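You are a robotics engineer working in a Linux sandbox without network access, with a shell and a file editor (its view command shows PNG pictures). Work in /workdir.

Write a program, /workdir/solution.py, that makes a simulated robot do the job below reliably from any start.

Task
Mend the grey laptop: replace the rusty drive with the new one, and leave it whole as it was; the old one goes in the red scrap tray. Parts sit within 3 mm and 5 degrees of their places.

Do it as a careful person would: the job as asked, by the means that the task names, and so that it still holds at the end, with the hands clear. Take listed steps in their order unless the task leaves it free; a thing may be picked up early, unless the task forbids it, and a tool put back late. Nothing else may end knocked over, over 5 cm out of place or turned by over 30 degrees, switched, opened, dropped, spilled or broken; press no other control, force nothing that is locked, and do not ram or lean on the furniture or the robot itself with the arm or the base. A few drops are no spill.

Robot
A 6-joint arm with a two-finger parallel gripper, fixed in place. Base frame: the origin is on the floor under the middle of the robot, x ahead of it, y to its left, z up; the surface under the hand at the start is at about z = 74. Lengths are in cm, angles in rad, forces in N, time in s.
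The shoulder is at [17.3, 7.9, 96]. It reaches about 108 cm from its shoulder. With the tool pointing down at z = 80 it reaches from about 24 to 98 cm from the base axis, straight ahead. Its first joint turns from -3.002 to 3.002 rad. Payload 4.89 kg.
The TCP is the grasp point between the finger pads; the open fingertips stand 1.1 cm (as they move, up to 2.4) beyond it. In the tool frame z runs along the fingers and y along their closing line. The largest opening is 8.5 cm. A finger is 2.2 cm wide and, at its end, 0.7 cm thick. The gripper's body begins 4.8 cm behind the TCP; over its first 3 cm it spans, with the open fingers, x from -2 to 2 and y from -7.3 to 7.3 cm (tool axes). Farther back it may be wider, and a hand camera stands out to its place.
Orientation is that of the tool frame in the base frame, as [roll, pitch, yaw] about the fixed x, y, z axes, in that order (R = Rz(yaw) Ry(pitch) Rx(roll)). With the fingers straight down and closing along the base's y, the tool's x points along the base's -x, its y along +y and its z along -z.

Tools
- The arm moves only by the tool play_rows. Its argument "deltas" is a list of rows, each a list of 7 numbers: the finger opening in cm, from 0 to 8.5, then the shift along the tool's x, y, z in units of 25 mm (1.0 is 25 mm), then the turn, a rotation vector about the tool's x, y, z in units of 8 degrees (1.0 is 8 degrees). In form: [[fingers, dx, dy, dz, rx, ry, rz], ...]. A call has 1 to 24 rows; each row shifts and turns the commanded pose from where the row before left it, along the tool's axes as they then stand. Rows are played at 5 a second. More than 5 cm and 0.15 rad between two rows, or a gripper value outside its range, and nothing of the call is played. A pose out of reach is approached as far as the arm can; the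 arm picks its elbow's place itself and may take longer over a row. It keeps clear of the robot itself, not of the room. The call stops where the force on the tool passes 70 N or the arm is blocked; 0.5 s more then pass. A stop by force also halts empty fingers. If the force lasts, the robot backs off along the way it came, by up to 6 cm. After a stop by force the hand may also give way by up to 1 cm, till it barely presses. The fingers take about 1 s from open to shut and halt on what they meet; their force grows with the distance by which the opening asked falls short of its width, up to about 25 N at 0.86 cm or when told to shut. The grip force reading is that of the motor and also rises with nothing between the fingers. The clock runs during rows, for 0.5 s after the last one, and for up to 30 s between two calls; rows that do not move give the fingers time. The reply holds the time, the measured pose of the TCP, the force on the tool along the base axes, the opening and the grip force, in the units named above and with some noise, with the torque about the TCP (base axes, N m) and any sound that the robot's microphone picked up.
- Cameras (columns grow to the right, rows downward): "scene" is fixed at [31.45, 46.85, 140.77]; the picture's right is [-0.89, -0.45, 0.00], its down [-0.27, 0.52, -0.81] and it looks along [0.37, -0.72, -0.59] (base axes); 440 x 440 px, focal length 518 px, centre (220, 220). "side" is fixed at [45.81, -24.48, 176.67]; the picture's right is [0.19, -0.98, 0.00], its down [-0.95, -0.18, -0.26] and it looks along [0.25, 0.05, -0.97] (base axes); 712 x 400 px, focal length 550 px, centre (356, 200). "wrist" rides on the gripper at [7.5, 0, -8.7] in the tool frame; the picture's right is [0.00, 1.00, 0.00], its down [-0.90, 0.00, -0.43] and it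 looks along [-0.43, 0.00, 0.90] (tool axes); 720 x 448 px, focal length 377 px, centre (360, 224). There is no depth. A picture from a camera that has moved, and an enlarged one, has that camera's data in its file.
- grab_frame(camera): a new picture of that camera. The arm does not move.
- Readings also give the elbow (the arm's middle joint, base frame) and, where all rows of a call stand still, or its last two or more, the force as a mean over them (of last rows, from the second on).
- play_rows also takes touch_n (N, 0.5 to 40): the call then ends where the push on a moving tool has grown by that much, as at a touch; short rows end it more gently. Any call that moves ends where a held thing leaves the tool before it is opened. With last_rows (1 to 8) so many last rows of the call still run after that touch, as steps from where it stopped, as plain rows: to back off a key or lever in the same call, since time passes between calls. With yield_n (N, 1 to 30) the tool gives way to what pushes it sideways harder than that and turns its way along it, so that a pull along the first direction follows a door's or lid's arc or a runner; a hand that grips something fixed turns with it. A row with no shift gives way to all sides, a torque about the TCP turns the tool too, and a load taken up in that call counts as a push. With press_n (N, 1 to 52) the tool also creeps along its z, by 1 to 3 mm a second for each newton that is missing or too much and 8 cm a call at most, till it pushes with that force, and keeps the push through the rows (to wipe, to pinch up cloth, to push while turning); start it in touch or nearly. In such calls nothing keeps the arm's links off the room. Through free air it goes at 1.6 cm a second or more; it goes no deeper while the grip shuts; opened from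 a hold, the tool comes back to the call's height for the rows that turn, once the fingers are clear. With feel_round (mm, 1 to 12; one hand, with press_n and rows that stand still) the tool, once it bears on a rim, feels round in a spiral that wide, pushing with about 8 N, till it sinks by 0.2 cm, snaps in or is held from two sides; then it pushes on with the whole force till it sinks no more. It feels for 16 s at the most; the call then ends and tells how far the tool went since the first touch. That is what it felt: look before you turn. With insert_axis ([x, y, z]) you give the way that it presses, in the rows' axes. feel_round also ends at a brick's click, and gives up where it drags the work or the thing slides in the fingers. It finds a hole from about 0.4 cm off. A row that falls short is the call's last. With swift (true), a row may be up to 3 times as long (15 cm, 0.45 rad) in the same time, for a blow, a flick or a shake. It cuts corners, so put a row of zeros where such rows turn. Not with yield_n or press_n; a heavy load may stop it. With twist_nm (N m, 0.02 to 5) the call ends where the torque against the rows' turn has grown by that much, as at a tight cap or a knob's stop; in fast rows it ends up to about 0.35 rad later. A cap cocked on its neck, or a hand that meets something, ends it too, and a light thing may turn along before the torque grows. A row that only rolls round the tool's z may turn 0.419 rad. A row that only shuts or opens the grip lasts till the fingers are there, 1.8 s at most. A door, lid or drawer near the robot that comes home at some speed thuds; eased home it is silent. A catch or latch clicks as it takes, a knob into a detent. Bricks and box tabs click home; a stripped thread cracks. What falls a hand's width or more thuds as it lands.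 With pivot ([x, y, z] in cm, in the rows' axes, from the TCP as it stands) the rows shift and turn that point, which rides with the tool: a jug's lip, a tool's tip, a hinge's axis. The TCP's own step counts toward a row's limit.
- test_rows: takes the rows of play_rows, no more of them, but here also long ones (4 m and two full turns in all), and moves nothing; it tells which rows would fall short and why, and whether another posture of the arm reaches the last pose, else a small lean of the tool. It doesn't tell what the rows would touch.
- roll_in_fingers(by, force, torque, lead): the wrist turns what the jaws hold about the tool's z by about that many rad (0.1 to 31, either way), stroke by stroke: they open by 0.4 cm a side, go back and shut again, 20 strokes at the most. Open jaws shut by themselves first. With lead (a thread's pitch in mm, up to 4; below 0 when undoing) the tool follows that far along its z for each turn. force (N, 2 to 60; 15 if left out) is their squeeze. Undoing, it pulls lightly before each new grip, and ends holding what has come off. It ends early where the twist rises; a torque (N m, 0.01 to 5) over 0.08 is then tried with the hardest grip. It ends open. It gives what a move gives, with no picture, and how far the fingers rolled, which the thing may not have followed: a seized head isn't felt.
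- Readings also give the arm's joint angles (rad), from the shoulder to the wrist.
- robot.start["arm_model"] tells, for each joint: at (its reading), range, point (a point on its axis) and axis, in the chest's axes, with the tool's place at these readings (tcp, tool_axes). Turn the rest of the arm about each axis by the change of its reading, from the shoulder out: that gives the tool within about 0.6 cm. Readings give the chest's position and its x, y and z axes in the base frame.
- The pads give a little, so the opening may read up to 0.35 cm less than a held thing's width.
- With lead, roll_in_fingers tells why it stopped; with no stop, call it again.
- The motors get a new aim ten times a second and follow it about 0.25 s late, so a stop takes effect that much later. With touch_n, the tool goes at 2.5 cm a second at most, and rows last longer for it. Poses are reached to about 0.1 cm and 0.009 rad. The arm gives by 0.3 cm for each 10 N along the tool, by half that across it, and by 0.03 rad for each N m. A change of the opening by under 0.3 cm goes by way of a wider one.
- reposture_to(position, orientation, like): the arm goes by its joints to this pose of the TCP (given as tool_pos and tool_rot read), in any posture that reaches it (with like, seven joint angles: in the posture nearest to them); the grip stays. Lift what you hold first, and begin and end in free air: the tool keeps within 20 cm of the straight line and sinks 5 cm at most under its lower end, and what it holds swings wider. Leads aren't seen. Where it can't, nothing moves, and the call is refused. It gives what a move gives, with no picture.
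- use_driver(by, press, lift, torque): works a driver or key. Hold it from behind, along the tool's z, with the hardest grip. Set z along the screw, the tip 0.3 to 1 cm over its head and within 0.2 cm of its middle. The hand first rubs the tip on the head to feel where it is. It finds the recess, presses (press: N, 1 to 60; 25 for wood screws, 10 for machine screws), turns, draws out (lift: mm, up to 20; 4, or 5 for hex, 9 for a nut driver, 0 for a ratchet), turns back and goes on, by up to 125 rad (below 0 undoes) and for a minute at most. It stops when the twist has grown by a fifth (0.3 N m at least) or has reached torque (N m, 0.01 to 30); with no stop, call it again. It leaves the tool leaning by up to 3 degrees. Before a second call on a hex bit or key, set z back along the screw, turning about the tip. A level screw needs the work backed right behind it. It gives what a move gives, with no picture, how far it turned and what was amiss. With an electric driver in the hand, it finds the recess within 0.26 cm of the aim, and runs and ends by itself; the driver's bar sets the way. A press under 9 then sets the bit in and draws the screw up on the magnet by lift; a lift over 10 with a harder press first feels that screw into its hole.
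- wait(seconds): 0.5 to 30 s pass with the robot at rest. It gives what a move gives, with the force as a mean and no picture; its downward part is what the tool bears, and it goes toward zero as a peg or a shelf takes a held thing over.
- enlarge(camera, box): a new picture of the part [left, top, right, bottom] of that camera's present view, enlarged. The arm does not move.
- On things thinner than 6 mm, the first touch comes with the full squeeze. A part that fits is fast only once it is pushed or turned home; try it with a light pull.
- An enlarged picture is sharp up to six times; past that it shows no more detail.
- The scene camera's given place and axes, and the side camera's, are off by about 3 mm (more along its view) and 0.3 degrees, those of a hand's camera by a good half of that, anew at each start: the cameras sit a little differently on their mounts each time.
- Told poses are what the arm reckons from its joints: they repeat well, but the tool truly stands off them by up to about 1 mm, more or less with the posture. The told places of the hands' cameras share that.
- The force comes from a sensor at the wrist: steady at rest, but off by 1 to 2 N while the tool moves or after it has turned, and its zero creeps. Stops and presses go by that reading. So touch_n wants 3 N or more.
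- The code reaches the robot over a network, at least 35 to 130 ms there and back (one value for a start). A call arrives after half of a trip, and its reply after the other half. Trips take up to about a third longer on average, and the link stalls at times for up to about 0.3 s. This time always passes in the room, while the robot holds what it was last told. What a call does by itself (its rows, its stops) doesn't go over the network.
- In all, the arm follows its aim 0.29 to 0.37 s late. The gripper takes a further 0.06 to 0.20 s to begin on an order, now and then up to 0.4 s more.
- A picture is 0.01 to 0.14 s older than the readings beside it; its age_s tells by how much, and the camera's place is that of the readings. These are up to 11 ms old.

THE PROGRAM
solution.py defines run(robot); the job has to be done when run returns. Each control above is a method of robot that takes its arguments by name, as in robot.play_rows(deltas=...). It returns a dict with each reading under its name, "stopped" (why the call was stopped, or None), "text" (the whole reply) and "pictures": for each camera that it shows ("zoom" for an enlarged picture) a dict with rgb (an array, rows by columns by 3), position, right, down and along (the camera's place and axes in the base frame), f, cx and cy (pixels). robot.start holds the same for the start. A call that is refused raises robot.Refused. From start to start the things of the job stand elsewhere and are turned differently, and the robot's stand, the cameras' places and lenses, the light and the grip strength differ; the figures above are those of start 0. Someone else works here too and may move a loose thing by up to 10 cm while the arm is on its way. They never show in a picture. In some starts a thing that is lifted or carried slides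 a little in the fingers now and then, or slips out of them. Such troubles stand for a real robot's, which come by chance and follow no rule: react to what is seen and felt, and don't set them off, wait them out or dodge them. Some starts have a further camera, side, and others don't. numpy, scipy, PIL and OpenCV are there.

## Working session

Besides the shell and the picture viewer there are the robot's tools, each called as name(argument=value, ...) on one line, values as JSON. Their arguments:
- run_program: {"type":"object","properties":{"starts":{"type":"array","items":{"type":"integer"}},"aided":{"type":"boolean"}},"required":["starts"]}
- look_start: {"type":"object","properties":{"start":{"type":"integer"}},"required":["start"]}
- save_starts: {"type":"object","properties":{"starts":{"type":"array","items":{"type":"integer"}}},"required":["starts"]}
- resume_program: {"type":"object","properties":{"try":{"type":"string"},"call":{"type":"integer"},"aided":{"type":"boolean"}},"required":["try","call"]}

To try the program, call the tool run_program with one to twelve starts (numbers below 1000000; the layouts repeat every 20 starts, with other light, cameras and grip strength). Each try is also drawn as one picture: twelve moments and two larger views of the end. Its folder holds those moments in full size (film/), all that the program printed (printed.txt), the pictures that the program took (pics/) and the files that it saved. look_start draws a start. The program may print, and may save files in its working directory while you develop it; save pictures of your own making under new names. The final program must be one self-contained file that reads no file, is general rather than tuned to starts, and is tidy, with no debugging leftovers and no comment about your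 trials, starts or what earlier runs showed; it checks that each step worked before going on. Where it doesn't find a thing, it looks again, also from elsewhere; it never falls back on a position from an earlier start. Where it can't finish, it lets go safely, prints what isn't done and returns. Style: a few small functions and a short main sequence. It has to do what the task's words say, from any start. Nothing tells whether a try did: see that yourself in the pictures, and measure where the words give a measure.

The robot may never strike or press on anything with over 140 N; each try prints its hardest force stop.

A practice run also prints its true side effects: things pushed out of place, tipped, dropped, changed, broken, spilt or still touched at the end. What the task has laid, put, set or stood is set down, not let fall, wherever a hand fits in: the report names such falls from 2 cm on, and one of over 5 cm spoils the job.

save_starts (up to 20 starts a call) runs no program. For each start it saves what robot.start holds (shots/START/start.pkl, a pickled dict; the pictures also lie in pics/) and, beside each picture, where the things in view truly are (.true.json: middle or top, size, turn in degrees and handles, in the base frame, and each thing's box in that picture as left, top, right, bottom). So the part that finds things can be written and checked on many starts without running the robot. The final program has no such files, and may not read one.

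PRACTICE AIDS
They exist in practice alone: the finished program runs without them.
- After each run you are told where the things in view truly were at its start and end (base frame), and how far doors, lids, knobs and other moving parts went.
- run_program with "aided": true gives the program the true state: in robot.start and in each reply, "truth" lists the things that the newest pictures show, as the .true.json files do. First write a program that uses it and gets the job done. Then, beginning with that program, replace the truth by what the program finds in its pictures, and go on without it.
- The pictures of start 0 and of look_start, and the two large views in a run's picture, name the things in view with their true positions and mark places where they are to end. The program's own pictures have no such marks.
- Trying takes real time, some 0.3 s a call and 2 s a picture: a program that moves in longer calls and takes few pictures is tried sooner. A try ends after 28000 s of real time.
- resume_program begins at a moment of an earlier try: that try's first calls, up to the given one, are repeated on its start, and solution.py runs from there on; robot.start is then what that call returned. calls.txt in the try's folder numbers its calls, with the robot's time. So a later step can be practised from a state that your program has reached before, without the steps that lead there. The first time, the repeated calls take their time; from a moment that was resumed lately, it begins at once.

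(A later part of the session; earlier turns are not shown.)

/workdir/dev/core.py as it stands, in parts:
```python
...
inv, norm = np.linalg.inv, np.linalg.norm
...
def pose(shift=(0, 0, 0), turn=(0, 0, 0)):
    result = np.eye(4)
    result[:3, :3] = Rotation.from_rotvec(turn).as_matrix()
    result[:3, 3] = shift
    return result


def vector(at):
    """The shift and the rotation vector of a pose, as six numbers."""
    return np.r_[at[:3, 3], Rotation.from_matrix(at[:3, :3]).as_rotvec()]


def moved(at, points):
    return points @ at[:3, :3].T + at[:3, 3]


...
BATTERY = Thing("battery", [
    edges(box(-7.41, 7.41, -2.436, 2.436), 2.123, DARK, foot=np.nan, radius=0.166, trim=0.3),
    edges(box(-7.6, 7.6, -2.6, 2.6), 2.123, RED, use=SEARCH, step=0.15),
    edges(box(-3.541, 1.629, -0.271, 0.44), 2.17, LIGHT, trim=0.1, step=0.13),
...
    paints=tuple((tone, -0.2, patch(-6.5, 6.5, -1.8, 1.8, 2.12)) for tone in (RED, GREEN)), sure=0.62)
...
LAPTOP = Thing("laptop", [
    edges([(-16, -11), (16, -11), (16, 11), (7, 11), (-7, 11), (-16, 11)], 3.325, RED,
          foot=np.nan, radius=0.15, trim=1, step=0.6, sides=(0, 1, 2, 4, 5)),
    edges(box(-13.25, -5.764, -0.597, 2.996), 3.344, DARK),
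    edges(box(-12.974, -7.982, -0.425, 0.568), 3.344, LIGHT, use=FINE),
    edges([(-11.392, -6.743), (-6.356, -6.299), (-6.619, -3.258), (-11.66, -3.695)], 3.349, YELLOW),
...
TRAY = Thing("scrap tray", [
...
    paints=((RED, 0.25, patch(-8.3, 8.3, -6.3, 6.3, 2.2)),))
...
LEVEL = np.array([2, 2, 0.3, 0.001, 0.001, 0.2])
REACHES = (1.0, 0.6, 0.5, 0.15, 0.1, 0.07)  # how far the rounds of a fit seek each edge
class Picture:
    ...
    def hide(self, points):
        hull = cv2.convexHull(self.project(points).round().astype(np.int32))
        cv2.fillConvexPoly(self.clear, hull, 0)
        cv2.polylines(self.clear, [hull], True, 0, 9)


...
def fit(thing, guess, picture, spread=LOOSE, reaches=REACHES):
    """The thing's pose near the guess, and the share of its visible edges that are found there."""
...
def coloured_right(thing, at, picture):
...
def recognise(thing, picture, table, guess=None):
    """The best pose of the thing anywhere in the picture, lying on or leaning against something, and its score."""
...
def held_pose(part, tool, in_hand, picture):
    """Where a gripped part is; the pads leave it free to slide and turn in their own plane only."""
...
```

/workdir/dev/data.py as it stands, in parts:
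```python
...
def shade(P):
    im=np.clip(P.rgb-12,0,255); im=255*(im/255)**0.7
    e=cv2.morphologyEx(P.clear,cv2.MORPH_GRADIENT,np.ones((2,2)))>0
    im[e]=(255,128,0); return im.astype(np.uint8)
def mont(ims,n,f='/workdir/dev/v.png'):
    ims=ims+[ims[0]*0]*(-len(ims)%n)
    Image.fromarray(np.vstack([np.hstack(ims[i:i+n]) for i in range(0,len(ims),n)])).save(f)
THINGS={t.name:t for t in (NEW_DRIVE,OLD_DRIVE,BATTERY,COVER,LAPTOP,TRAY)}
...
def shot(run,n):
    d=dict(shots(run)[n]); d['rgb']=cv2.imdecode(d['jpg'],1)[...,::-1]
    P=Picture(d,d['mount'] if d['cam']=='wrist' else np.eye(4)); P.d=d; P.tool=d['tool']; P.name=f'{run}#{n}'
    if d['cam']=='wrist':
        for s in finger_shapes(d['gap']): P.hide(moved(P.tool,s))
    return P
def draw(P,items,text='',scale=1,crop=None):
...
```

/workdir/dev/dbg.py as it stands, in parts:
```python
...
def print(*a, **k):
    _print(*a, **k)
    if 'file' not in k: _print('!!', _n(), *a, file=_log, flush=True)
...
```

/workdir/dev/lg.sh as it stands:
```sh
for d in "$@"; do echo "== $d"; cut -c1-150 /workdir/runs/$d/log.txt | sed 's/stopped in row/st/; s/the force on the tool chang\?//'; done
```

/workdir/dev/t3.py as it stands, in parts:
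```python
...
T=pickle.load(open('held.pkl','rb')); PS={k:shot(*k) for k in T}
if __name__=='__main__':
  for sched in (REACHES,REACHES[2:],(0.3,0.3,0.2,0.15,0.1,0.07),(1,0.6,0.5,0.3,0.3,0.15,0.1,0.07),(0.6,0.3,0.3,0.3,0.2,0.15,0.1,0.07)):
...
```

```bash
cd /workdir/dev; for s in 28 29 33; do bash lg.sh 010_start$s | sed -n '/mount/p;/install battery/,$p'; done; cat > a.py <<'EOF'
from data import *
ims=[]
P=shot('010_start29',66); at,sc=fit(TRAY,pose((72.37,16.1,74),(0,0,-np.pi/2)),P); ims.append(draw(P,[(TRAY,at)],'%.2f %s'%(sc,coloured_right(TRAY,at,P))))
at,sc=recognise(TRAY,P,74); ims.append(draw(P,[(TRAY,at)],'%.2f'%sc))
mont(ims,2)
EOF
python3 a.py
```

```text
mount   2.1   1.1   2.1  -0.8  -3.0   1.8 laptop [ 57.07 -19.7   73.89] h-112.0 t0.0
#120 t219 install battery
#120 t219 pick battery
   #122 t223 see battery 0.88 [45.42  5.81 73.9 ] h-112.1 t0.4
   #128 t236 held battery  -0.5  -0.4  -0.2  10.5  -4.4  -2.7 0.73
   #130 t240 held battery  -0.4  -0.6  -0.2   9.8  -5.3  -2.9 0.73
   #130 t240 see laptop 0.62 [ 57.03 -19.67  73.89] h-112.2 t0.5
   #137 t250 aligned in 7  -0.2  -0.1   0.0  -0.8   1.7  -2.3
   #138 t252 [64.98, -22.93, 80.38] F [0.1, 0.1, -2.5] gap 4.88 st 9:   
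   #138 t252 PUSH battery False  -0.4  -0.2   8.5  -0.8   1.7  -2.3
   #141 t256 held battery  -0.6  -0.2  -0.2  10.1  -6.1  -3.4 0.73
   #141 t256 see laptop 0.69 [ 57.05 -19.64  73.89] h-112.1 t0.3
   #148 t266 aligned in 7  -0.2   0.2   0.5  -0.5  -2.1   1.9
   #149 t269 [64.98, -22.94, 79.99] F [1.0, -0.5, -4.1] gap 4.88 st 13:   
   #150 t271 [64.99, -22.92, 79.5] F [-1.2, 1.4, 6.9] gap 4.88 None snap 
   #151 t273 PUSH battery True  -0.3   0.2  -0.2   3.5  -6.1   1.9
   #155 t277 see battery 0.88 [ 64.93 -22.85  76.07] h-112.1 t0.2
!! #155 t277 The laptop is mended and the rusty drive is in the scrap tray.
mount   0.9   0.6   0.4   0.6  -1.0   1.0 laptop [ 70.65 -12.13  74.02] h-106.4 t0.0
#130 t227 install battery
#130 t227 pick battery
   #132 t231 see battery 0.88 [51.41 -6.03 74.04] h-106.4 t0.5
   #138 t243 held battery  -0.2  -0.7  -0.6  -1.0   1.2   3.2 0.92
   #140 t247 held battery  -0.4  -0.8  -0.4  -0.3   2.0   2.7 0.92
   #140 t247 see laptop 0.67 [ 70.62 -12.07  74.09] h-106.8 t0.2
   #155 t267 aligned in 15  -0.3  -0.3   0.4   1.2  -3.0  -3.0
   #156 t269 [78.8, -14.51, 80.63] F [0.2, 0.8, -3.0] gap 4.88 st 9:   
   #156 t269 PUSH battery False  -0.7  -0.2   9.0   3.2  -1.0  -2.0
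   #159 t272 held battery  -0.1  -0.6  -0.6   5.6  -0.6   2.9 0.90
   #159 t272 see laptop 0.62 [ 70.59 -12.14  74.08] h-106.7 t0.5
   #168 t285 aligned in 9  -0.3   0.1   0.1  -0.9   1.4   1.9
   #169 t288 [78.83, -14.57, 80.24] F [0.6, -0.5, -2.8] gap 4.88 st 12:   
   #170 t290 [78.86, -14.54, 79.92] F [-2.4, 4.1, 8.5] gap 4.88 None  
   #171 t292 [78.88, -14.54, 79.74] F [-2.9, 4.0, 13.2] gap 4.88 None snap 
   #172 t293 PUSH battery True  -0.7   0.5  -0.2   4.1  -2.6   2.9
   #176 t298 see battery 0.88 [ 78.74 -14.48  76.23] h-106.6 t0.2
!! #176 t298 The laptop is mended and the rusty drive is in the scrap tray.
mount  -2.1  -1.6  -0.4  -3.4   2.8   0.7 laptop [ 71.08 -23.12  74.04] h-100.6 t0.0
#115 t204 install battery
#115 t204 pick battery
   #116 t208 [50.74, -21.19, 83.46] F [2.0, -9.3, 0.8] gap 6.91 None  
   #117 t208 see battery 0.88 [ 50.71 -21.21  73.98] h-100.6 t0.5
   #118 t210 [50.72, -21.18, 81.35] F [2.0, -9.6, 1.2] gap 6.91 None  
   #123 t220 held battery   0.2   0.3   0.4   4.7  -3.7   0.3 0.73
   #125 t224 held battery   0.0   0.3   0.4   2.4  -4.9  -0.6 0.73
   #125 t224 see laptop 0.71 [ 71.1  -23.11  74.07] h-100.7 t0.1
   #138 t242 aligned in 13   0.3   0.0   0.1   5.9   2.1  -0.5
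   #139 t244 [79.43, -24.7, 80.65] F [-0.7, 0.0, -2.4] gap 4.88 st 8:   
   #139 t244 PUSH battery False   0.2   0.2  10.3   5.9   2.1   0.5
   #142 t247 held battery  -0.3   0.4   0.8   1.9  -5.2  -1.1 0.73
   #142 t247 see laptop 0.69 [ 71.12 -23.08  74.09] h-100.7 t0.2
   #143 t249 aligned in 1   0.1  -0.1  -0.1  -4.8  -5.2  -0.1
   #144 t251 [79.44, -24.63, 80.61] F [0.1, 0.3, -1.5] gap 4.88 st 7:   
   #144 t251 PUSH battery False  -0.3  -0.1  10.2  -4.8  -5.2  -0.1
   #147 t254 held battery  -0.1   0.5   0.4   2.9  -5.0  -0.9 0.73
   #147 t254 see laptop 0.76 [ 71.11 -23.11  74.06] h-100.7 t0.2
   #154 t264 aligned in 7  -0.3   0.0   0.3  -1.7  -3.0  -4.6
   #155 t266 [79.46, -24.69, 80.62] F [1.1, 2.3, -2.1] gap 4.88 st 8:   
   #155 t266 PUSH battery False  -0.5  -0.2  10.1  -1.7  -2.0  -4.6
   #158 t269 held battery  -0.1   0.3   0.1   2.4  -5.9  -0.7 0.73
   #158 t269 see laptop 0.79 [ 71.11 -23.09  74.05] h-100.7 t0.1
   #165 t279 aligned in 7   0.2  -0.2  -0.5   4.0  -1.9   2.5
   #166 t282 [79.45, -24.67, 80.12] F [0.3, -0.5, -3.2] gap 4.88 st 12:   
   #167 t284 [79.46, -24.65, 79.58] F [-1.4, -0.9, 4.9] gap 4.88 None snap 
   #168 t286 PUSH battery True   0.5   0.7  -0.4   6.0  -5.9   2.5
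   #172 t290 see battery 0.88 [ 79.47 -24.64  76.22] h-100.6 t0.3
!! #172 t290 The laptop is mended and the rusty drive is in the scrap tray.
```

View /workdir/dev/v.png

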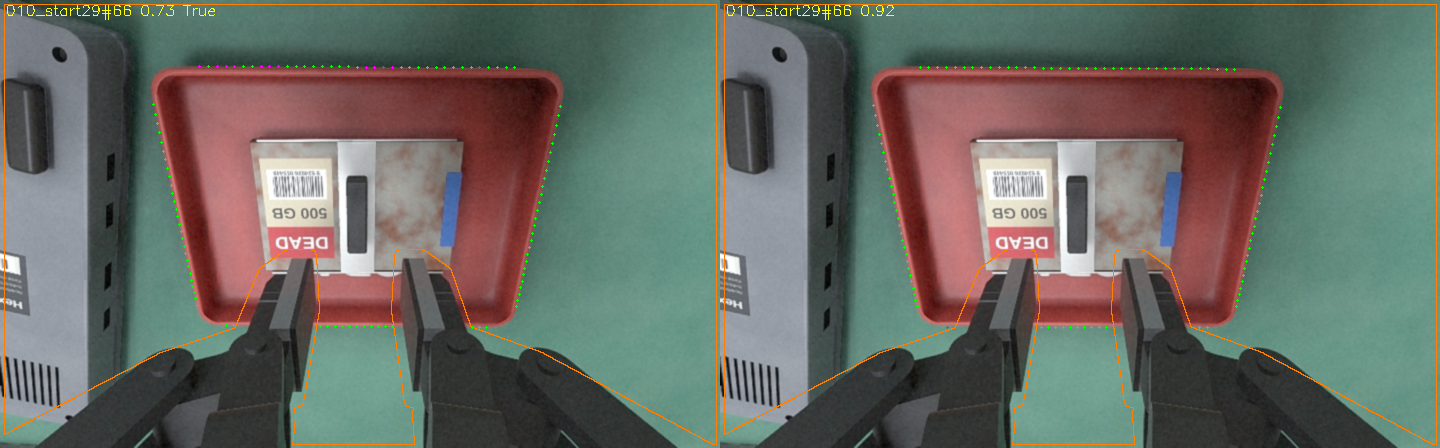

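```bash
cd /workdir/dev; bash lg.sh 010_start33 | sed -n '/install cover/,/#125/p'; grep -h "PUSH battery True" ../runs/0{08,09,10}*/log.txt; cat > a.py <<'EOF'
from data import *
import glob
def f(T): return ' '.join('%5.1f'%v for v in vector(T)*[10,10,10,1e3,1e3,1e3])
for d in sorted(glob.glob('/workdir/runs/01*')+glob.glob('/workdir/runs/009*')):
    r=d.split('/')[-1]; o=r
    ms=re.findall(r'#(\d+) t\d+ see battery \S+ \[(.*)\] h(\S+)',open(d+'/log.txt').read())
    for n,p,h in (ms[0],ms[-1]):
        P=shot(r,int(n)); at=pose(np.array(p.split(),float),(0,0,np.radians(float(h))))
        at,_=fit(BATTERY,at,P,LEVEL,REACHES[3:]); L,sc=fit(LAPTOP,at@inv(pose(BATTERY.seat)),P,LEVEL)
        o+=' | %.2f '%sc+f(inv(L@pose(BATTERY.seat))@at)
    print(o)
mont([shade(shot('010_start33',117)),shade(shot('010_start33',125))],2)
EOF
python3 a.py
```

```text
#89 t161 install cover
#89 t161 pick cover
   #91 t165 see cover 0.95 [52.47 21.25 74.02] h-100.6 t0.0
   #97 t177 held cover  -0.7   0.3  -0.6  -1.4  -2.9  -2.0 0.93
   #99 t182 held cover  -1.4   0.2  -0.8  -4.1  -1.7  -1.7 0.71
   #99 t182 see laptop 0.96 [ 71.11 -23.07  74.  ] h-100.7 t0.1
   #108 t194 aligned in 9  -0.2   0.3   0.2   1.3   0.7  -0.3
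   #109 t197 [66.41, -26.36, 79.96] F [0.3, 0.3, -1.3] gap 1.2 st 9:  snap 
   #111 t200 PUSH cover True  -0.5   0.4  -0.0  -0.7  -1.5  -0.3
   #115 t204 see cover 0.71 [ 66.43 -26.31  77.18] h-100.8 t0.4
#115 t204 install battery
#115 t204 pick battery
   #116 t208 [50.74, -21.19, 83.46] F [2.0, -9.3, 0.8] gap 6.91 None  
   #117 t208 see battery 0.88 [ 50.71 -21.21  73.98] h-100.6 t0.5
   #118 t210 [50.72, -21.18, 81.35] F [2.0, -9.6, 1.2] gap 6.91 None  
   #123 t220 held battery   0.2   0.3   0.4   4.7  -3.7   0.3 0.73
   #125 t224 held battery   0.0   0.3   0.4   2.4  -4.9  -0.6 0.73
   #139 t245 PUSH battery True  -0.1   0.4   0.0   4.2  -2.8   0.7
   #196 t371 PUSH battery True  -0.6  -0.2   0.7   0.7   6.1   1.3
   #152 t271 PUSH battery True  -0.1   0.2  -0.7   2.4   0.6  -2.7
   #131 t240 PUSH battery True   0.3  -0.3   0.1  -3.0  -1.5   0.0
   #145 t272 PUSH battery True  -0.4   0.1   0.2   0.8  -0.4   0.0
   #135 t245 PUSH battery True  -0.3   0.0   0.3   2.0  -1.3  -0.3
   #125 t243 PUSH battery True  -0.3  -0.2   0.0   2.7  -1.9  -0.3
   #130 t237 PUSH battery True  -0.7  -0.3   0.1   1.0  -0.3   2.6
   #143 t251 PUSH battery True   0.0   0.3   0.0   1.7  -0.0   0.2
   #138 t253 PUSH battery True   0.1   0.4   0.0   1.3   3.6  -0.7
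   #151 t273 PUSH battery True  -0.3   0.2  -0.2   3.5  -6.1   1.9
   #172 t293 PUSH battery True  -0.7   0.5  -0.2   4.1  -2.6   2.9
   #153 t271 PUSH battery True   0.1   0.5   0.2   2.2  -2.7  -0.8
   #161 t312 PUSH battery True  -0.2   0.2   0.0  -1.0  -2.6   1.2
   #131 t239 PUSH battery True  -0.2   0.4   0.3   0.7  -7.0  -0.2
   #168 t286 PUSH battery True   0.5   0.7  -0.4   6.0  -5.9   2.5
   #128 t244 PUSH battery True  -0.0   0.2   0.2   0.6  -3.1  -0.8
   #147 t264 PUSH battery True  -0.8   0.1  -0.1   1.2  -4.1  -1.0
009_start16 | 0.95  -0.6   0.1  -0.6   0.7   0.0   1.4 | 0.96   0.2   0.3   0.0   0.7   0.2  -1.4
009_start18 | 0.96   0.0  -0.1   0.3  -0.3   0.1  -0.2 | 0.97  -0.2   0.0  -0.0  -0.4   0.1   0.0
009_start3 | 0.97  -0.2  -0.0  -0.1  -0.1   0.1  -0.3 | 0.97  -0.2  -0.0   0.0   0.1   0.2  -2.1
009_start6 | 0.97  -0.2  -0.1   0.1  -0.2   0.3   0.4 | 0.97  -0.2   0.2   0.6  -0.2   0.2  -2.0
010_start21 | 0.97  -0.0  -0.1   0.2  -0.1   0.2  -0.7 | 0.96  -0.1   0.1   0.2  -0.1   0.2  -3.4
010_start24 | 0.95   0.1  -0.0   0.3   0.2   0.2  -0.2 | 0.95   0.8   0.3   0.9   0.1   0.2  -0.2
010_start25 | 0.88  -0.1   0.0  -0.1   0.0  -0.0   0.4 | 0.87  -0.2   0.4  -0.2   0.2   0.1  -0.0
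010_start27 | 0.97   0.2  -0.1   0.0  -0.3  -0.3  -0.8 | 0.97   0.2   0.3   0.0  -0.3  -0.3  -1.5
010_start28 | 0.97  -0.4   0.0  -0.3   0.3   0.3   0.5 | 0.96  -0.4   0.1  -0.3   0.4   0.3   1.8
010_start29 | 0.96  -0.2   0.0   0.0   0.1   0.1   0.9 | 0.96   0.7   0.4   0.6   0.0   0.0   1.1
010_start30 | 0.97  -0.2  -0.1  -0.4  -0.1  -0.1  -1.0 | 0.97  -0.3   0.2  -0.4  -0.2  -0.1  -0.6
010_start31 | 0.93  -0.2  -0.0  -0.3  -0.0   0.2  -0.6 | 0.93  -0.3  -0.1  -0.2  -0.1   0.1   0.5
010_start32 | 0.91  -0.1  -0.2  -0.0  -0.5   0.1  -1.1 | 0.91  -0.1   0.3   0.0  -0.6  -0.0  -1.3
010_start33 | 0.96  -0.3  -0.1  -0.1   0.1   0.2  -0.3 | 0.97  -0.5   0.2  -0.4   0.2   0.2   2.6
010_start34 | 0.97  -0.2  -0.2  -0.4  -0.6  -0.3  -1.2 | 0.97  -0.2   0.2  -0.2  -0.5  -0.2   0.9
010_start35 | 0.97   0.6  -0.1   0.5   0.0   0.2  -0.6 | 0.97   0.6   0.2   0.4  -0.1   0.2  -2.4
```

View /workdir/dev/v.png

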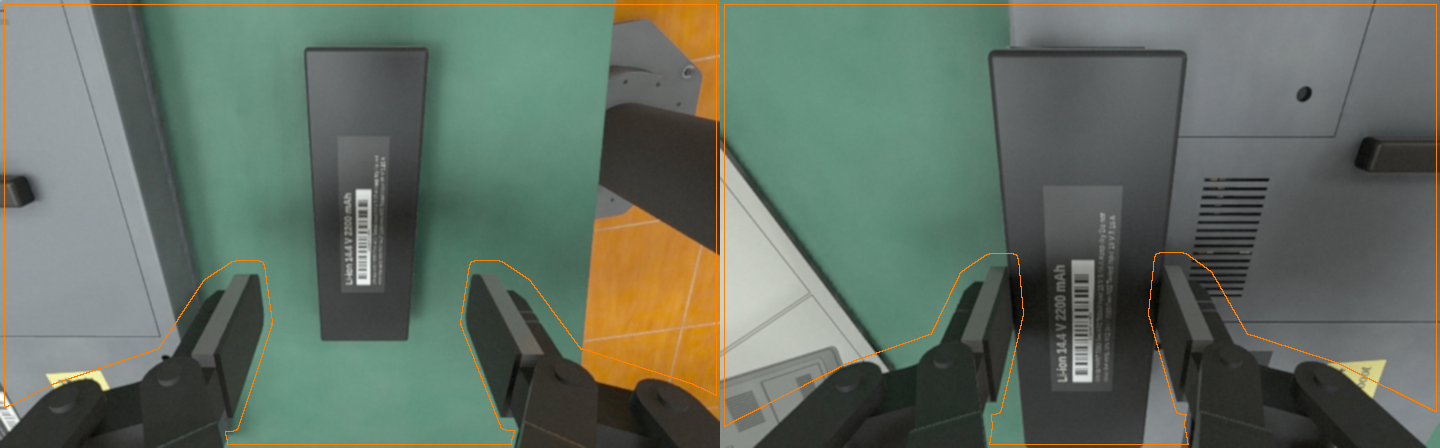

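View /workdir/runs/010_start33/film.png

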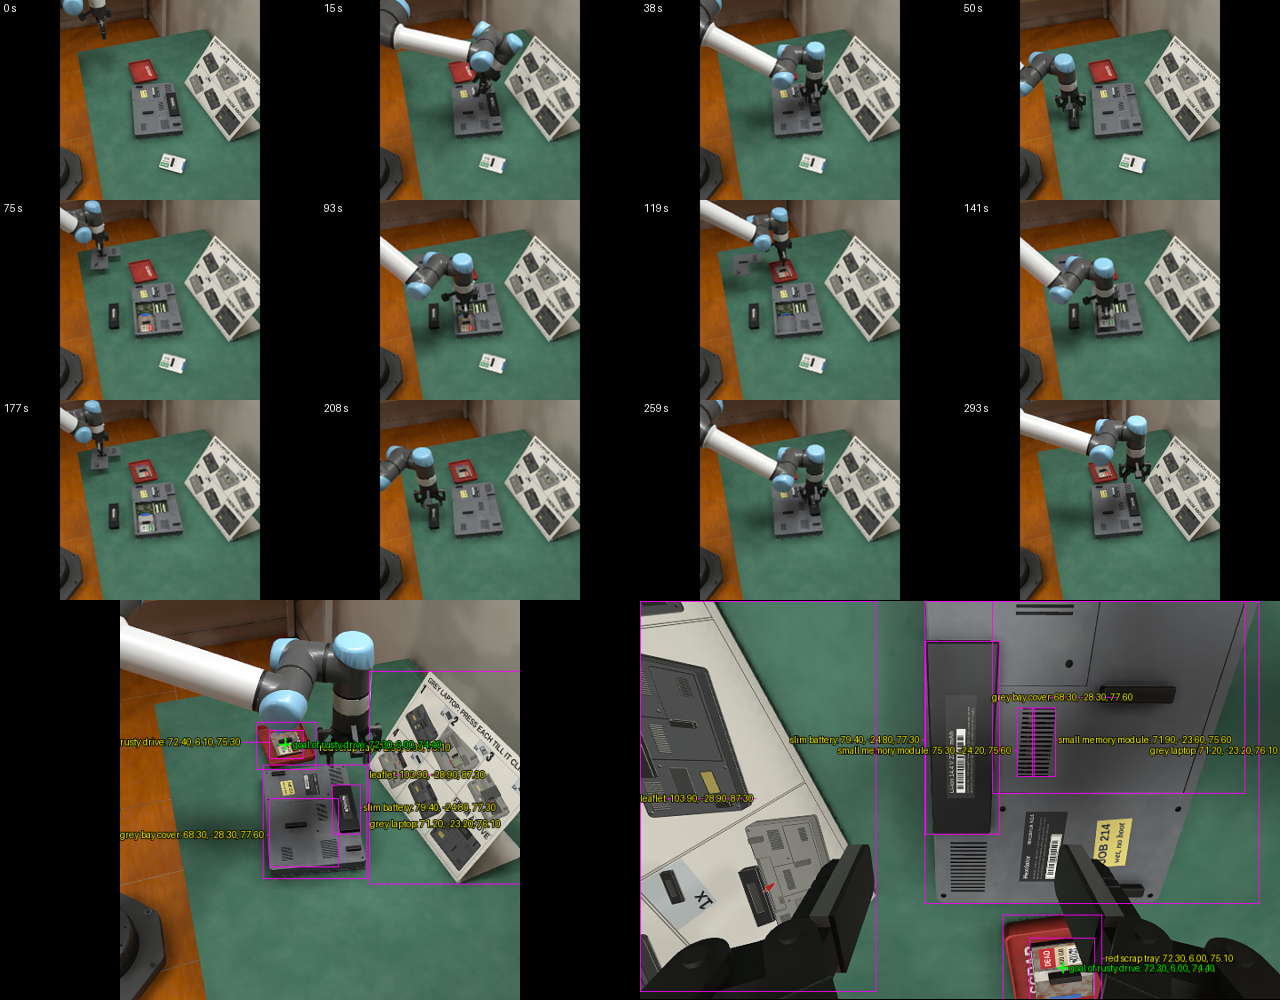

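```bash
cd /workdir/dev; cat > a.py <<'EOF'
from data import *
import glob
def f(T): return ' '.join('%5.1f'%v for v in vector(T)*[10,10,10,1e3,1e3,1e3])
def hover(r,name):
    s=open(f'/workdir/runs/{r}/log.txt').read(); s=s[s.index('install '+name):]
    n,p,h=re.search(r'#(\d+) t\d+ see laptop \S+ \[(.*)\] h(\S+)',s).groups()
    P=shot(r,int(n)); th=THINGS[name]; at=held_pose(th,P.tool,P.d['in_hand'],P)
    for b in th.blocks: P.hide(moved(at,b))
    L,sc=fit(LAPTOP,pose(np.array(p.split(),float),(0,0,np.radians(float(h)))),P,LEVEL,REACHES[3:])
    return P,at,L,sc
def after(r,name,k=-1):
    s=open(f'/workdir/runs/{r}/log.txt').read()
    n,p,h=re.findall(r'#(\d+) t\d+ see '+name+r' \S+ \[(.*)\] h(\S+)',s)[k]
    P=shot(r,int(n)); th=THINGS[name]; at=pose(np.array(p.split(),float),(0,0,np.radians(float(h))))
    at,_=fit(th,at,P,LEVEL,REACHES[3:]); L,sc=fit(LAPTOP,at@inv(pose(th.seat)),P,LEVEL)
    return P,at,L,sc
if __name__=='__main__':
  ims=[]
  S=pose(BATTERY.seat)
  for d in sorted(glob.glob('/workdir/runs/01*')+glob.glob('/workdir/runs/009*')):
    r=d.split('/')[-1]
    P,at,L,sc=hover(r,'battery'); P2,_,L2,_=after(r,'battery'); P3,_,L3,_=after(r,'cover')
    print(r,'hover vs after',f(inv(L2@S)@L@S),'| cover view vs after',f(inv(L2@S)@L3@S))
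    if r[-2:] in('33','29'): ims.append(draw(P,[(LAPTOP,L)],'%.2f'%sc,scale=2))
  mont(ims,1)
EOF
python3 a.py; cp a.py t4.py
```

```text
009_start16 hover vs after  -0.3   0.2   0.2   0.7   0.0   1.1 | cover view vs after  -0.2   0.1  -0.3   0.7   0.3   1.5
009_start18 hover vs after  -0.4   0.0  -0.2  -0.4   0.1  -0.4 | cover view vs after  -0.0  -0.1   0.7   0.1   0.3  -0.8
009_start3 hover vs after   0.1   0.3   0.2   0.2   0.1  -1.0 | cover view vs after  -0.8   0.4  -0.1  -0.1  -0.1  -0.4
009_start6 hover vs after   0.4  -0.2   0.6  -0.2   0.1  -1.2 | cover view vs after  -0.0  -0.7   0.1  -0.3  -0.6   1.4
010_start21 hover vs after   0.5  -0.1   0.3   0.0   0.3  -1.4 | cover view vs after   0.5  -0.4   0.4   0.1  -0.4   0.6
010_start24 hover vs after   0.6   0.5   0.6   0.1   0.1  -2.1 | cover view vs after   0.2   0.2   0.5   0.3  -0.6   1.2
010_start25 hover vs after  -0.0  -0.4   0.1   0.2   0.1  -0.1 | cover view vs after  -0.0  -0.1   0.2   0.4   0.2  -0.2
010_start27 hover vs after   0.2   0.0   0.0  -0.3  -0.3  -0.3 | cover view vs after   0.7   0.5  -0.0  -0.4  -0.1  -1.1
010_start28 hover vs after  -0.0   0.0   0.2   0.4   0.4  -0.2 | cover view vs after  -0.1   0.0   0.1  -0.2  -0.5   1.1
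010_start29 hover vs after   0.4   0.7   0.5   0.1  -0.1  -2.7 | cover view vs after   0.4   0.4  -0.1  -0.2  -0.7   0.6
010_start30 hover vs after   0.1  -0.3  -0.2  -0.2  -0.1   1.3 | cover view vs after   0.5  -0.2   0.2   0.7   1.0  -0.6
010_start31 hover vs after  -0.4  -0.2   0.0  -0.1   0.2   0.4 | cover view vs after  -0.1   0.2   0.2   0.0   0.1   0.9
010_start32 hover vs after  -0.2  -0.3  -0.1  -0.5   0.0  -0.4 | cover view vs after   0.2  -0.1   0.1  -0.8  -1.0  -0.3
010_start33 hover vs after  -0.0   0.1   0.1   0.2   0.4   0.8 | cover view vs after   0.4   0.2  -0.0  -0.6  -1.1   1.4
010_start34 hover vs after   0.2  -0.3   0.1  -0.5  -0.2   0.0 | cover view vs after  -0.5  -0.5   0.3  -0.8  -0.9  -0.3
010_start35 hover vs after   0.4  -0.2   0.2  -0.1  -0.0  -2.8 | cover view vs after   0.5  -0.1   0.2   0.1  -0.3  -0.4
```

View /workdir/dev/v.png

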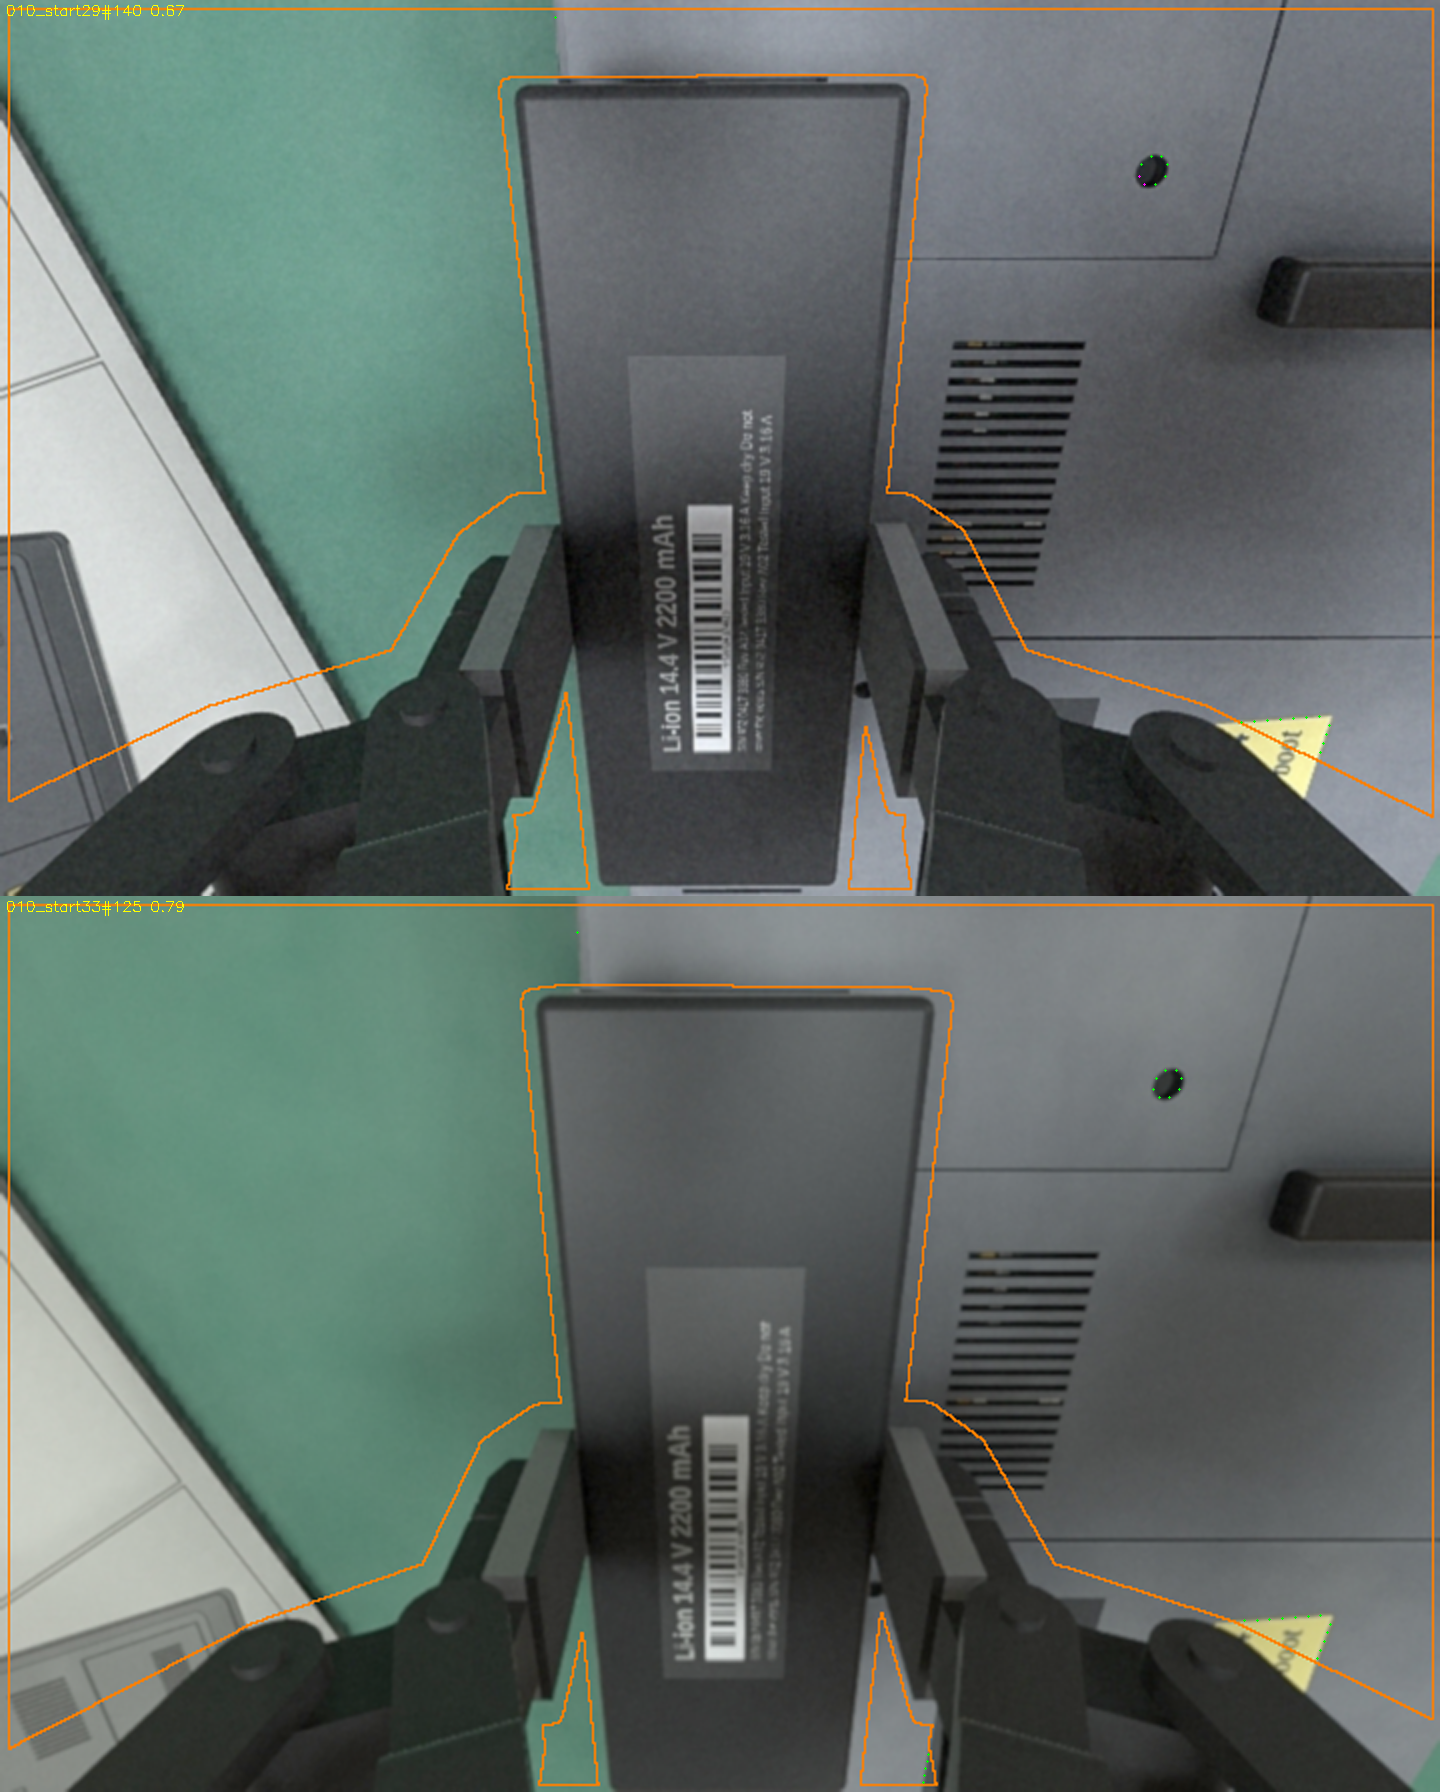

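```bash
cd /workdir/dev && wc -l p*.py && cat p0_head.py p1_models.py
```

```text
   56 p0_head.py
  118 p1_models.py
  189 p2_vision.py
  129 p3_arm.py
  297 p4_task.py
  789 total
"""Mend the grey laptop: battery, cover and rusty drive out; new drive, cover and battery in.

Things are found by fitting models of their edges to the pictures.
Poses are 4 x 4 matrices in the base frame; lengths are in cm and angles in rad.
"""
import re
from contextlib import suppress
from dataclasses import dataclass
from itertools import chain, islice, product

import cv2
import numpy as np
from scipy import fft, ndimage
from scipy.spatial.transform import Rotation

inv, norm = np.linalg.inv, np.linalg.norm


# ---------------------------------------------------------------- poses

def pose(shift=(0, 0, 0), turn=(0, 0, 0)):
    result = np.eye(4)
    result[:3, :3] = Rotation.from_rotvec(turn).as_matrix()
    result[:3, 3] = shift
    return result


def vector(at):
    """The shift and the rotation vector of a pose, as six numbers."""
    return np.r_[at[:3, 3], Rotation.from_matrix(at[:3, :3]).as_rotvec()]


def moved(at, points):
    return points @ at[:3, :3].T + at[:3, 3]


def raised(at, height):
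    return pose((0, 0, height)) @ at


def heading(at):
    return np.arctan2(at[1, 0], at[0, 0])


def tilt(at):
    return np.arccos(min(1, at[2, 2]))


def levelled(at, height=None):
    return pose((*at[:2, 3], at[2, 3] if height is None else height), (0, 0, heading(at)))


def wrapped(angle):
    return (angle + np.pi) % (2 * np.pi) - np.pi


# ---------------------------------------------------------------- models of the things

# How the inside of an edge differs from its outside, as weights on log(red, green, blue).
DARK, LIGHT = (-0.3, -0.4, -0.3), (0.3, 0.4, 0.3)
RED, GREEN, BLUE, YELLOW = (1, -1, 0), (-1, 1, 0), (-1, 0, 1), (1, 0.5, -1)
SEARCH, ROUGH, ALWAYS, FINE = range(4)  # an edge serves the search, also rough fits, all of them, or fine fits only
EDGE = [("point", float, 3), ("normal", float, 3), ("tone", float, 3),
        ("foot", float), ("radius", float), ("use", int)]


def box(x0, x1, y0, y1):
    return np.array([(x0, y0), (x1, y0), (x1, y1), (x0, y1)], float)


def edges(corners, z, tone, foot=None, radius=0.0, use=ALWAYS, trim=0.15, step=0.3, sides=None):
    """Points along an anticlockwise outline at height z.

    Where a wall faces the camera its edge shows at the height foot (nan: nowhere);
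    radius is that of a rounded edge, and trim keeps the points away from the corners.
    """
    corners, rows = np.array(corners, float), []
    for i in sides or range(len(corners)):
        start, run = corners[i], corners[(i + 1) % len(corners)] - corners[i]
        length = norm(run) - 2 * trim
        out = np.array([run[1], -run[0], 0]) / norm(run)
        count = max(1, round(length / step))
        for along in trim + (np.arange(count) + 0.5) * length / count:
            point = np.r_[start + run * along / norm(run), z - radius] - radius * out
            rows.append((point, out, tone, z if foot is None else foot, radius, use))
    return np.array(rows, EDGE)


def hole(x, y, z):
    angles = np.arange(8) * np.pi / 4
    return edges(np.c_[x + 0.26 * np.cos(angles), y + 0.26 * np.sin(angles)], z, DARK, trim=0)


def vent(x0, x1, y0, y1, z, count, width):
    """A row of slots, which looks like one dark patch from afar."""
    slots = [edges(box(x - width / 2, x + width / 2, y0, y1), z, DARK, use=FINE, trim=0, step=1.3)
             for x in np.linspace(x0, x1, count)]
    return np.concatenate(slots + [edges(box(x0 - width, x1 + width, y0, y1), z, DARK, use=ROUGH, step=0.4)])


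def patch(x0, x1, y0, y1, z):
    return edges(box(x0, x1, y0, y1), z, DARK, trim=0)["point"]


def hand_at(height, turn):
    """The tool pointing down over a thing's origin."""
    return pose((0, 0, height), (0, 0, turn)) @ pose(turn=(np.pi, 0, 0))


@dataclass(eq=False)
class Thing:
    """A thing's frame has its origin on its underside, below the place where it is gripped."""
    name: str
    marks: list
    boxes: list  # its footprint
    top: float
    grip: np.ndarray  # the tool's pose when it holds the thing
    width: float = 0.0  # between the fingers
    seat: tuple = None  # its place in the laptop's frame
    depth: float = 0.0  # from the rim of its seat down to the seat
    paints: tuple = ()  # (tone, least amount of it, patch)
    sure: float = 0.45  # the score from which a fit is believed

    def __post_init__(self):
        model = np.concatenate(self.marks)
        self.outline = model[model["use"] != FINE]
        self.rough, self.fine = (model[np.isin(model["use"], (ALWAYS, use))] for use in (ROUGH, FINE))
        self.blocks = [np.array([(x, y, z) for x, y in corners for z in (0, self.top)]) for corners in self.boxes]
        self.corners = np.concatenate(self.blocks)[::2]


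def drive(name, label_tone):
    body = box(-4.94, 4.94, -3.63, 3.63)
    return Thing(name, [
        edges(body, 0.8, (0.5, 0, 0.5), foot=np.nan, trim=0.4, step=0.5),
        edges(box(-0.476, 0.476, -1.877, 1.877), 1.725, DARK, foot=0.88, radius=0.03, step=0.2),
        edges(box(-5, -4.31, -1.984, 1.984), 0.76, BLUE, step=0.15, sides=(0, 1, 2)),
        edges(box(1.225, 4.58, 0.891, 2.671), 0.75, label_tone, step=0.2),
    ], [body], 0.8, hand_at(3.37, -np.pi / 2), width=1.0, seat=(8.8, -5.25, 1.2), depth=0.75,
        paints=((label_tone, 0.08, patch(1.5, 4.3, 1.15, 2.4, 0.75)), (BLUE, 0.2, patch(-4.7, -4.6, -1.7, 1.7, 0.75))))


NEW_DRIVE, OLD_DRIVE = drive("new drive", GREEN), drive("rusty drive", RED)
BATTERY = Thing("battery", [
    edges(box(-7.41, 7.41, -2.436, 2.436), 2.123, DARK, foot=np.nan, radius=0.166, trim=0.3),
    edges(box(-7.6, 7.6, -2.6, 2.6), 2.123, RED, use=SEARCH, step=0.15),
    edges(box(-3.541, 1.629, -0.271, 0.44), 2.17, LIGHT, trim=0.1, step=0.13),
], [box(-7.4, 7.4, -2.45, 2.45)], 2.12, hand_at(3.4, 0), width=4.9, seat=(0, 8.5, 2.21), depth=1.1,
    paints=tuple((tone, -0.2, patch(-6.5, 6.5, -1.8, 1.8, 2.12)) for tone in (RED, GREEN)), sure=0.62)
COVER = Thing("cover", [
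    edges([(-8, -6), (11, -6), (11, 3.51), (0.51, 3.51), (0.51, 10.53), (-8, 10.53)], 0.245, RED,
          foot=np.nan, step=0.8),
    edges(box(-0.578, 0.578, -2.58, 2.58), 1.116, DARK, foot=0.38, radius=0.12, trim=0.25, step=0.15),
    vent(6.095, 9.698, -3.989, -1.515, 0.245, 11, 0.163),
    vent(-6.516, -1.113, 5.518, 7.991, 0.245, 16, 0.163),
], [box(-8, 11, -6, 3.5), box(-8, 0.5, -6, 10.5)], 0.24, hand_at(2.8, -np.pi / 2),
    width=1.2, seat=(4, -4, 3.08), depth=0.24,
    paints=tuple((tone, -0.22, patch(-6, 5, -5, 3, 0.24)) for tone in (RED, GREEN)))
LAPTOP = Thing("laptop", [
    edges([(-16, -11), (16, -11), (16, 11), (7, 11), (-7, 11), (-16, 11)], 3.325, RED,
          foot=np.nan, radius=0.15, trim=1, step=0.6, sides=(0, 1, 2, 4, 5)),
    edges(box(-13.25, -5.764, -0.597, 2.996), 3.344, DARK),
    edges(box(-12.974, -7.982, -0.425, 0.568), 3.344, LIGHT, use=FINE),
    edges([(-11.392, -6.743), (-6.356, -6.299), (-6.619, -3.258), (-11.66, -3.695)], 3.349, YELLOW),
    *[hole(x, y, 3.325) for x, y in ((-15, -10), (-5.5, -10), (-5.5, 5), (6, 1), (-15, 10.2), (15, 10.2))],
    vent(9.105, 14.151, 1.222, 4.994, 3.325, 13, 0.178),
    vent(-14.41, -8.947, 6.219, 9.493, 3.325, 14, 0.178),
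], [box(-16, 16, -11, 11)], 3.32, pose((0, -4, 0)) @ hand_at(14, -np.pi / 2))
TRAY = Thing("scrap tray", [
    edges(box(-8.53, 8.53, -6.54, 6.54), 2.22, RED, foot=0.1, radius=0.1, trim=1.2, step=0.4),
], [box(-8.5, 8.5, -6.5, 6.5)], 2.2, pose((0, 3, 0)) @ hand_at(9, -np.pi / 2),
    paints=((RED, 0.25, patch(-8.3, 8.3, -6.3, 6.3, 2.2)),))
```

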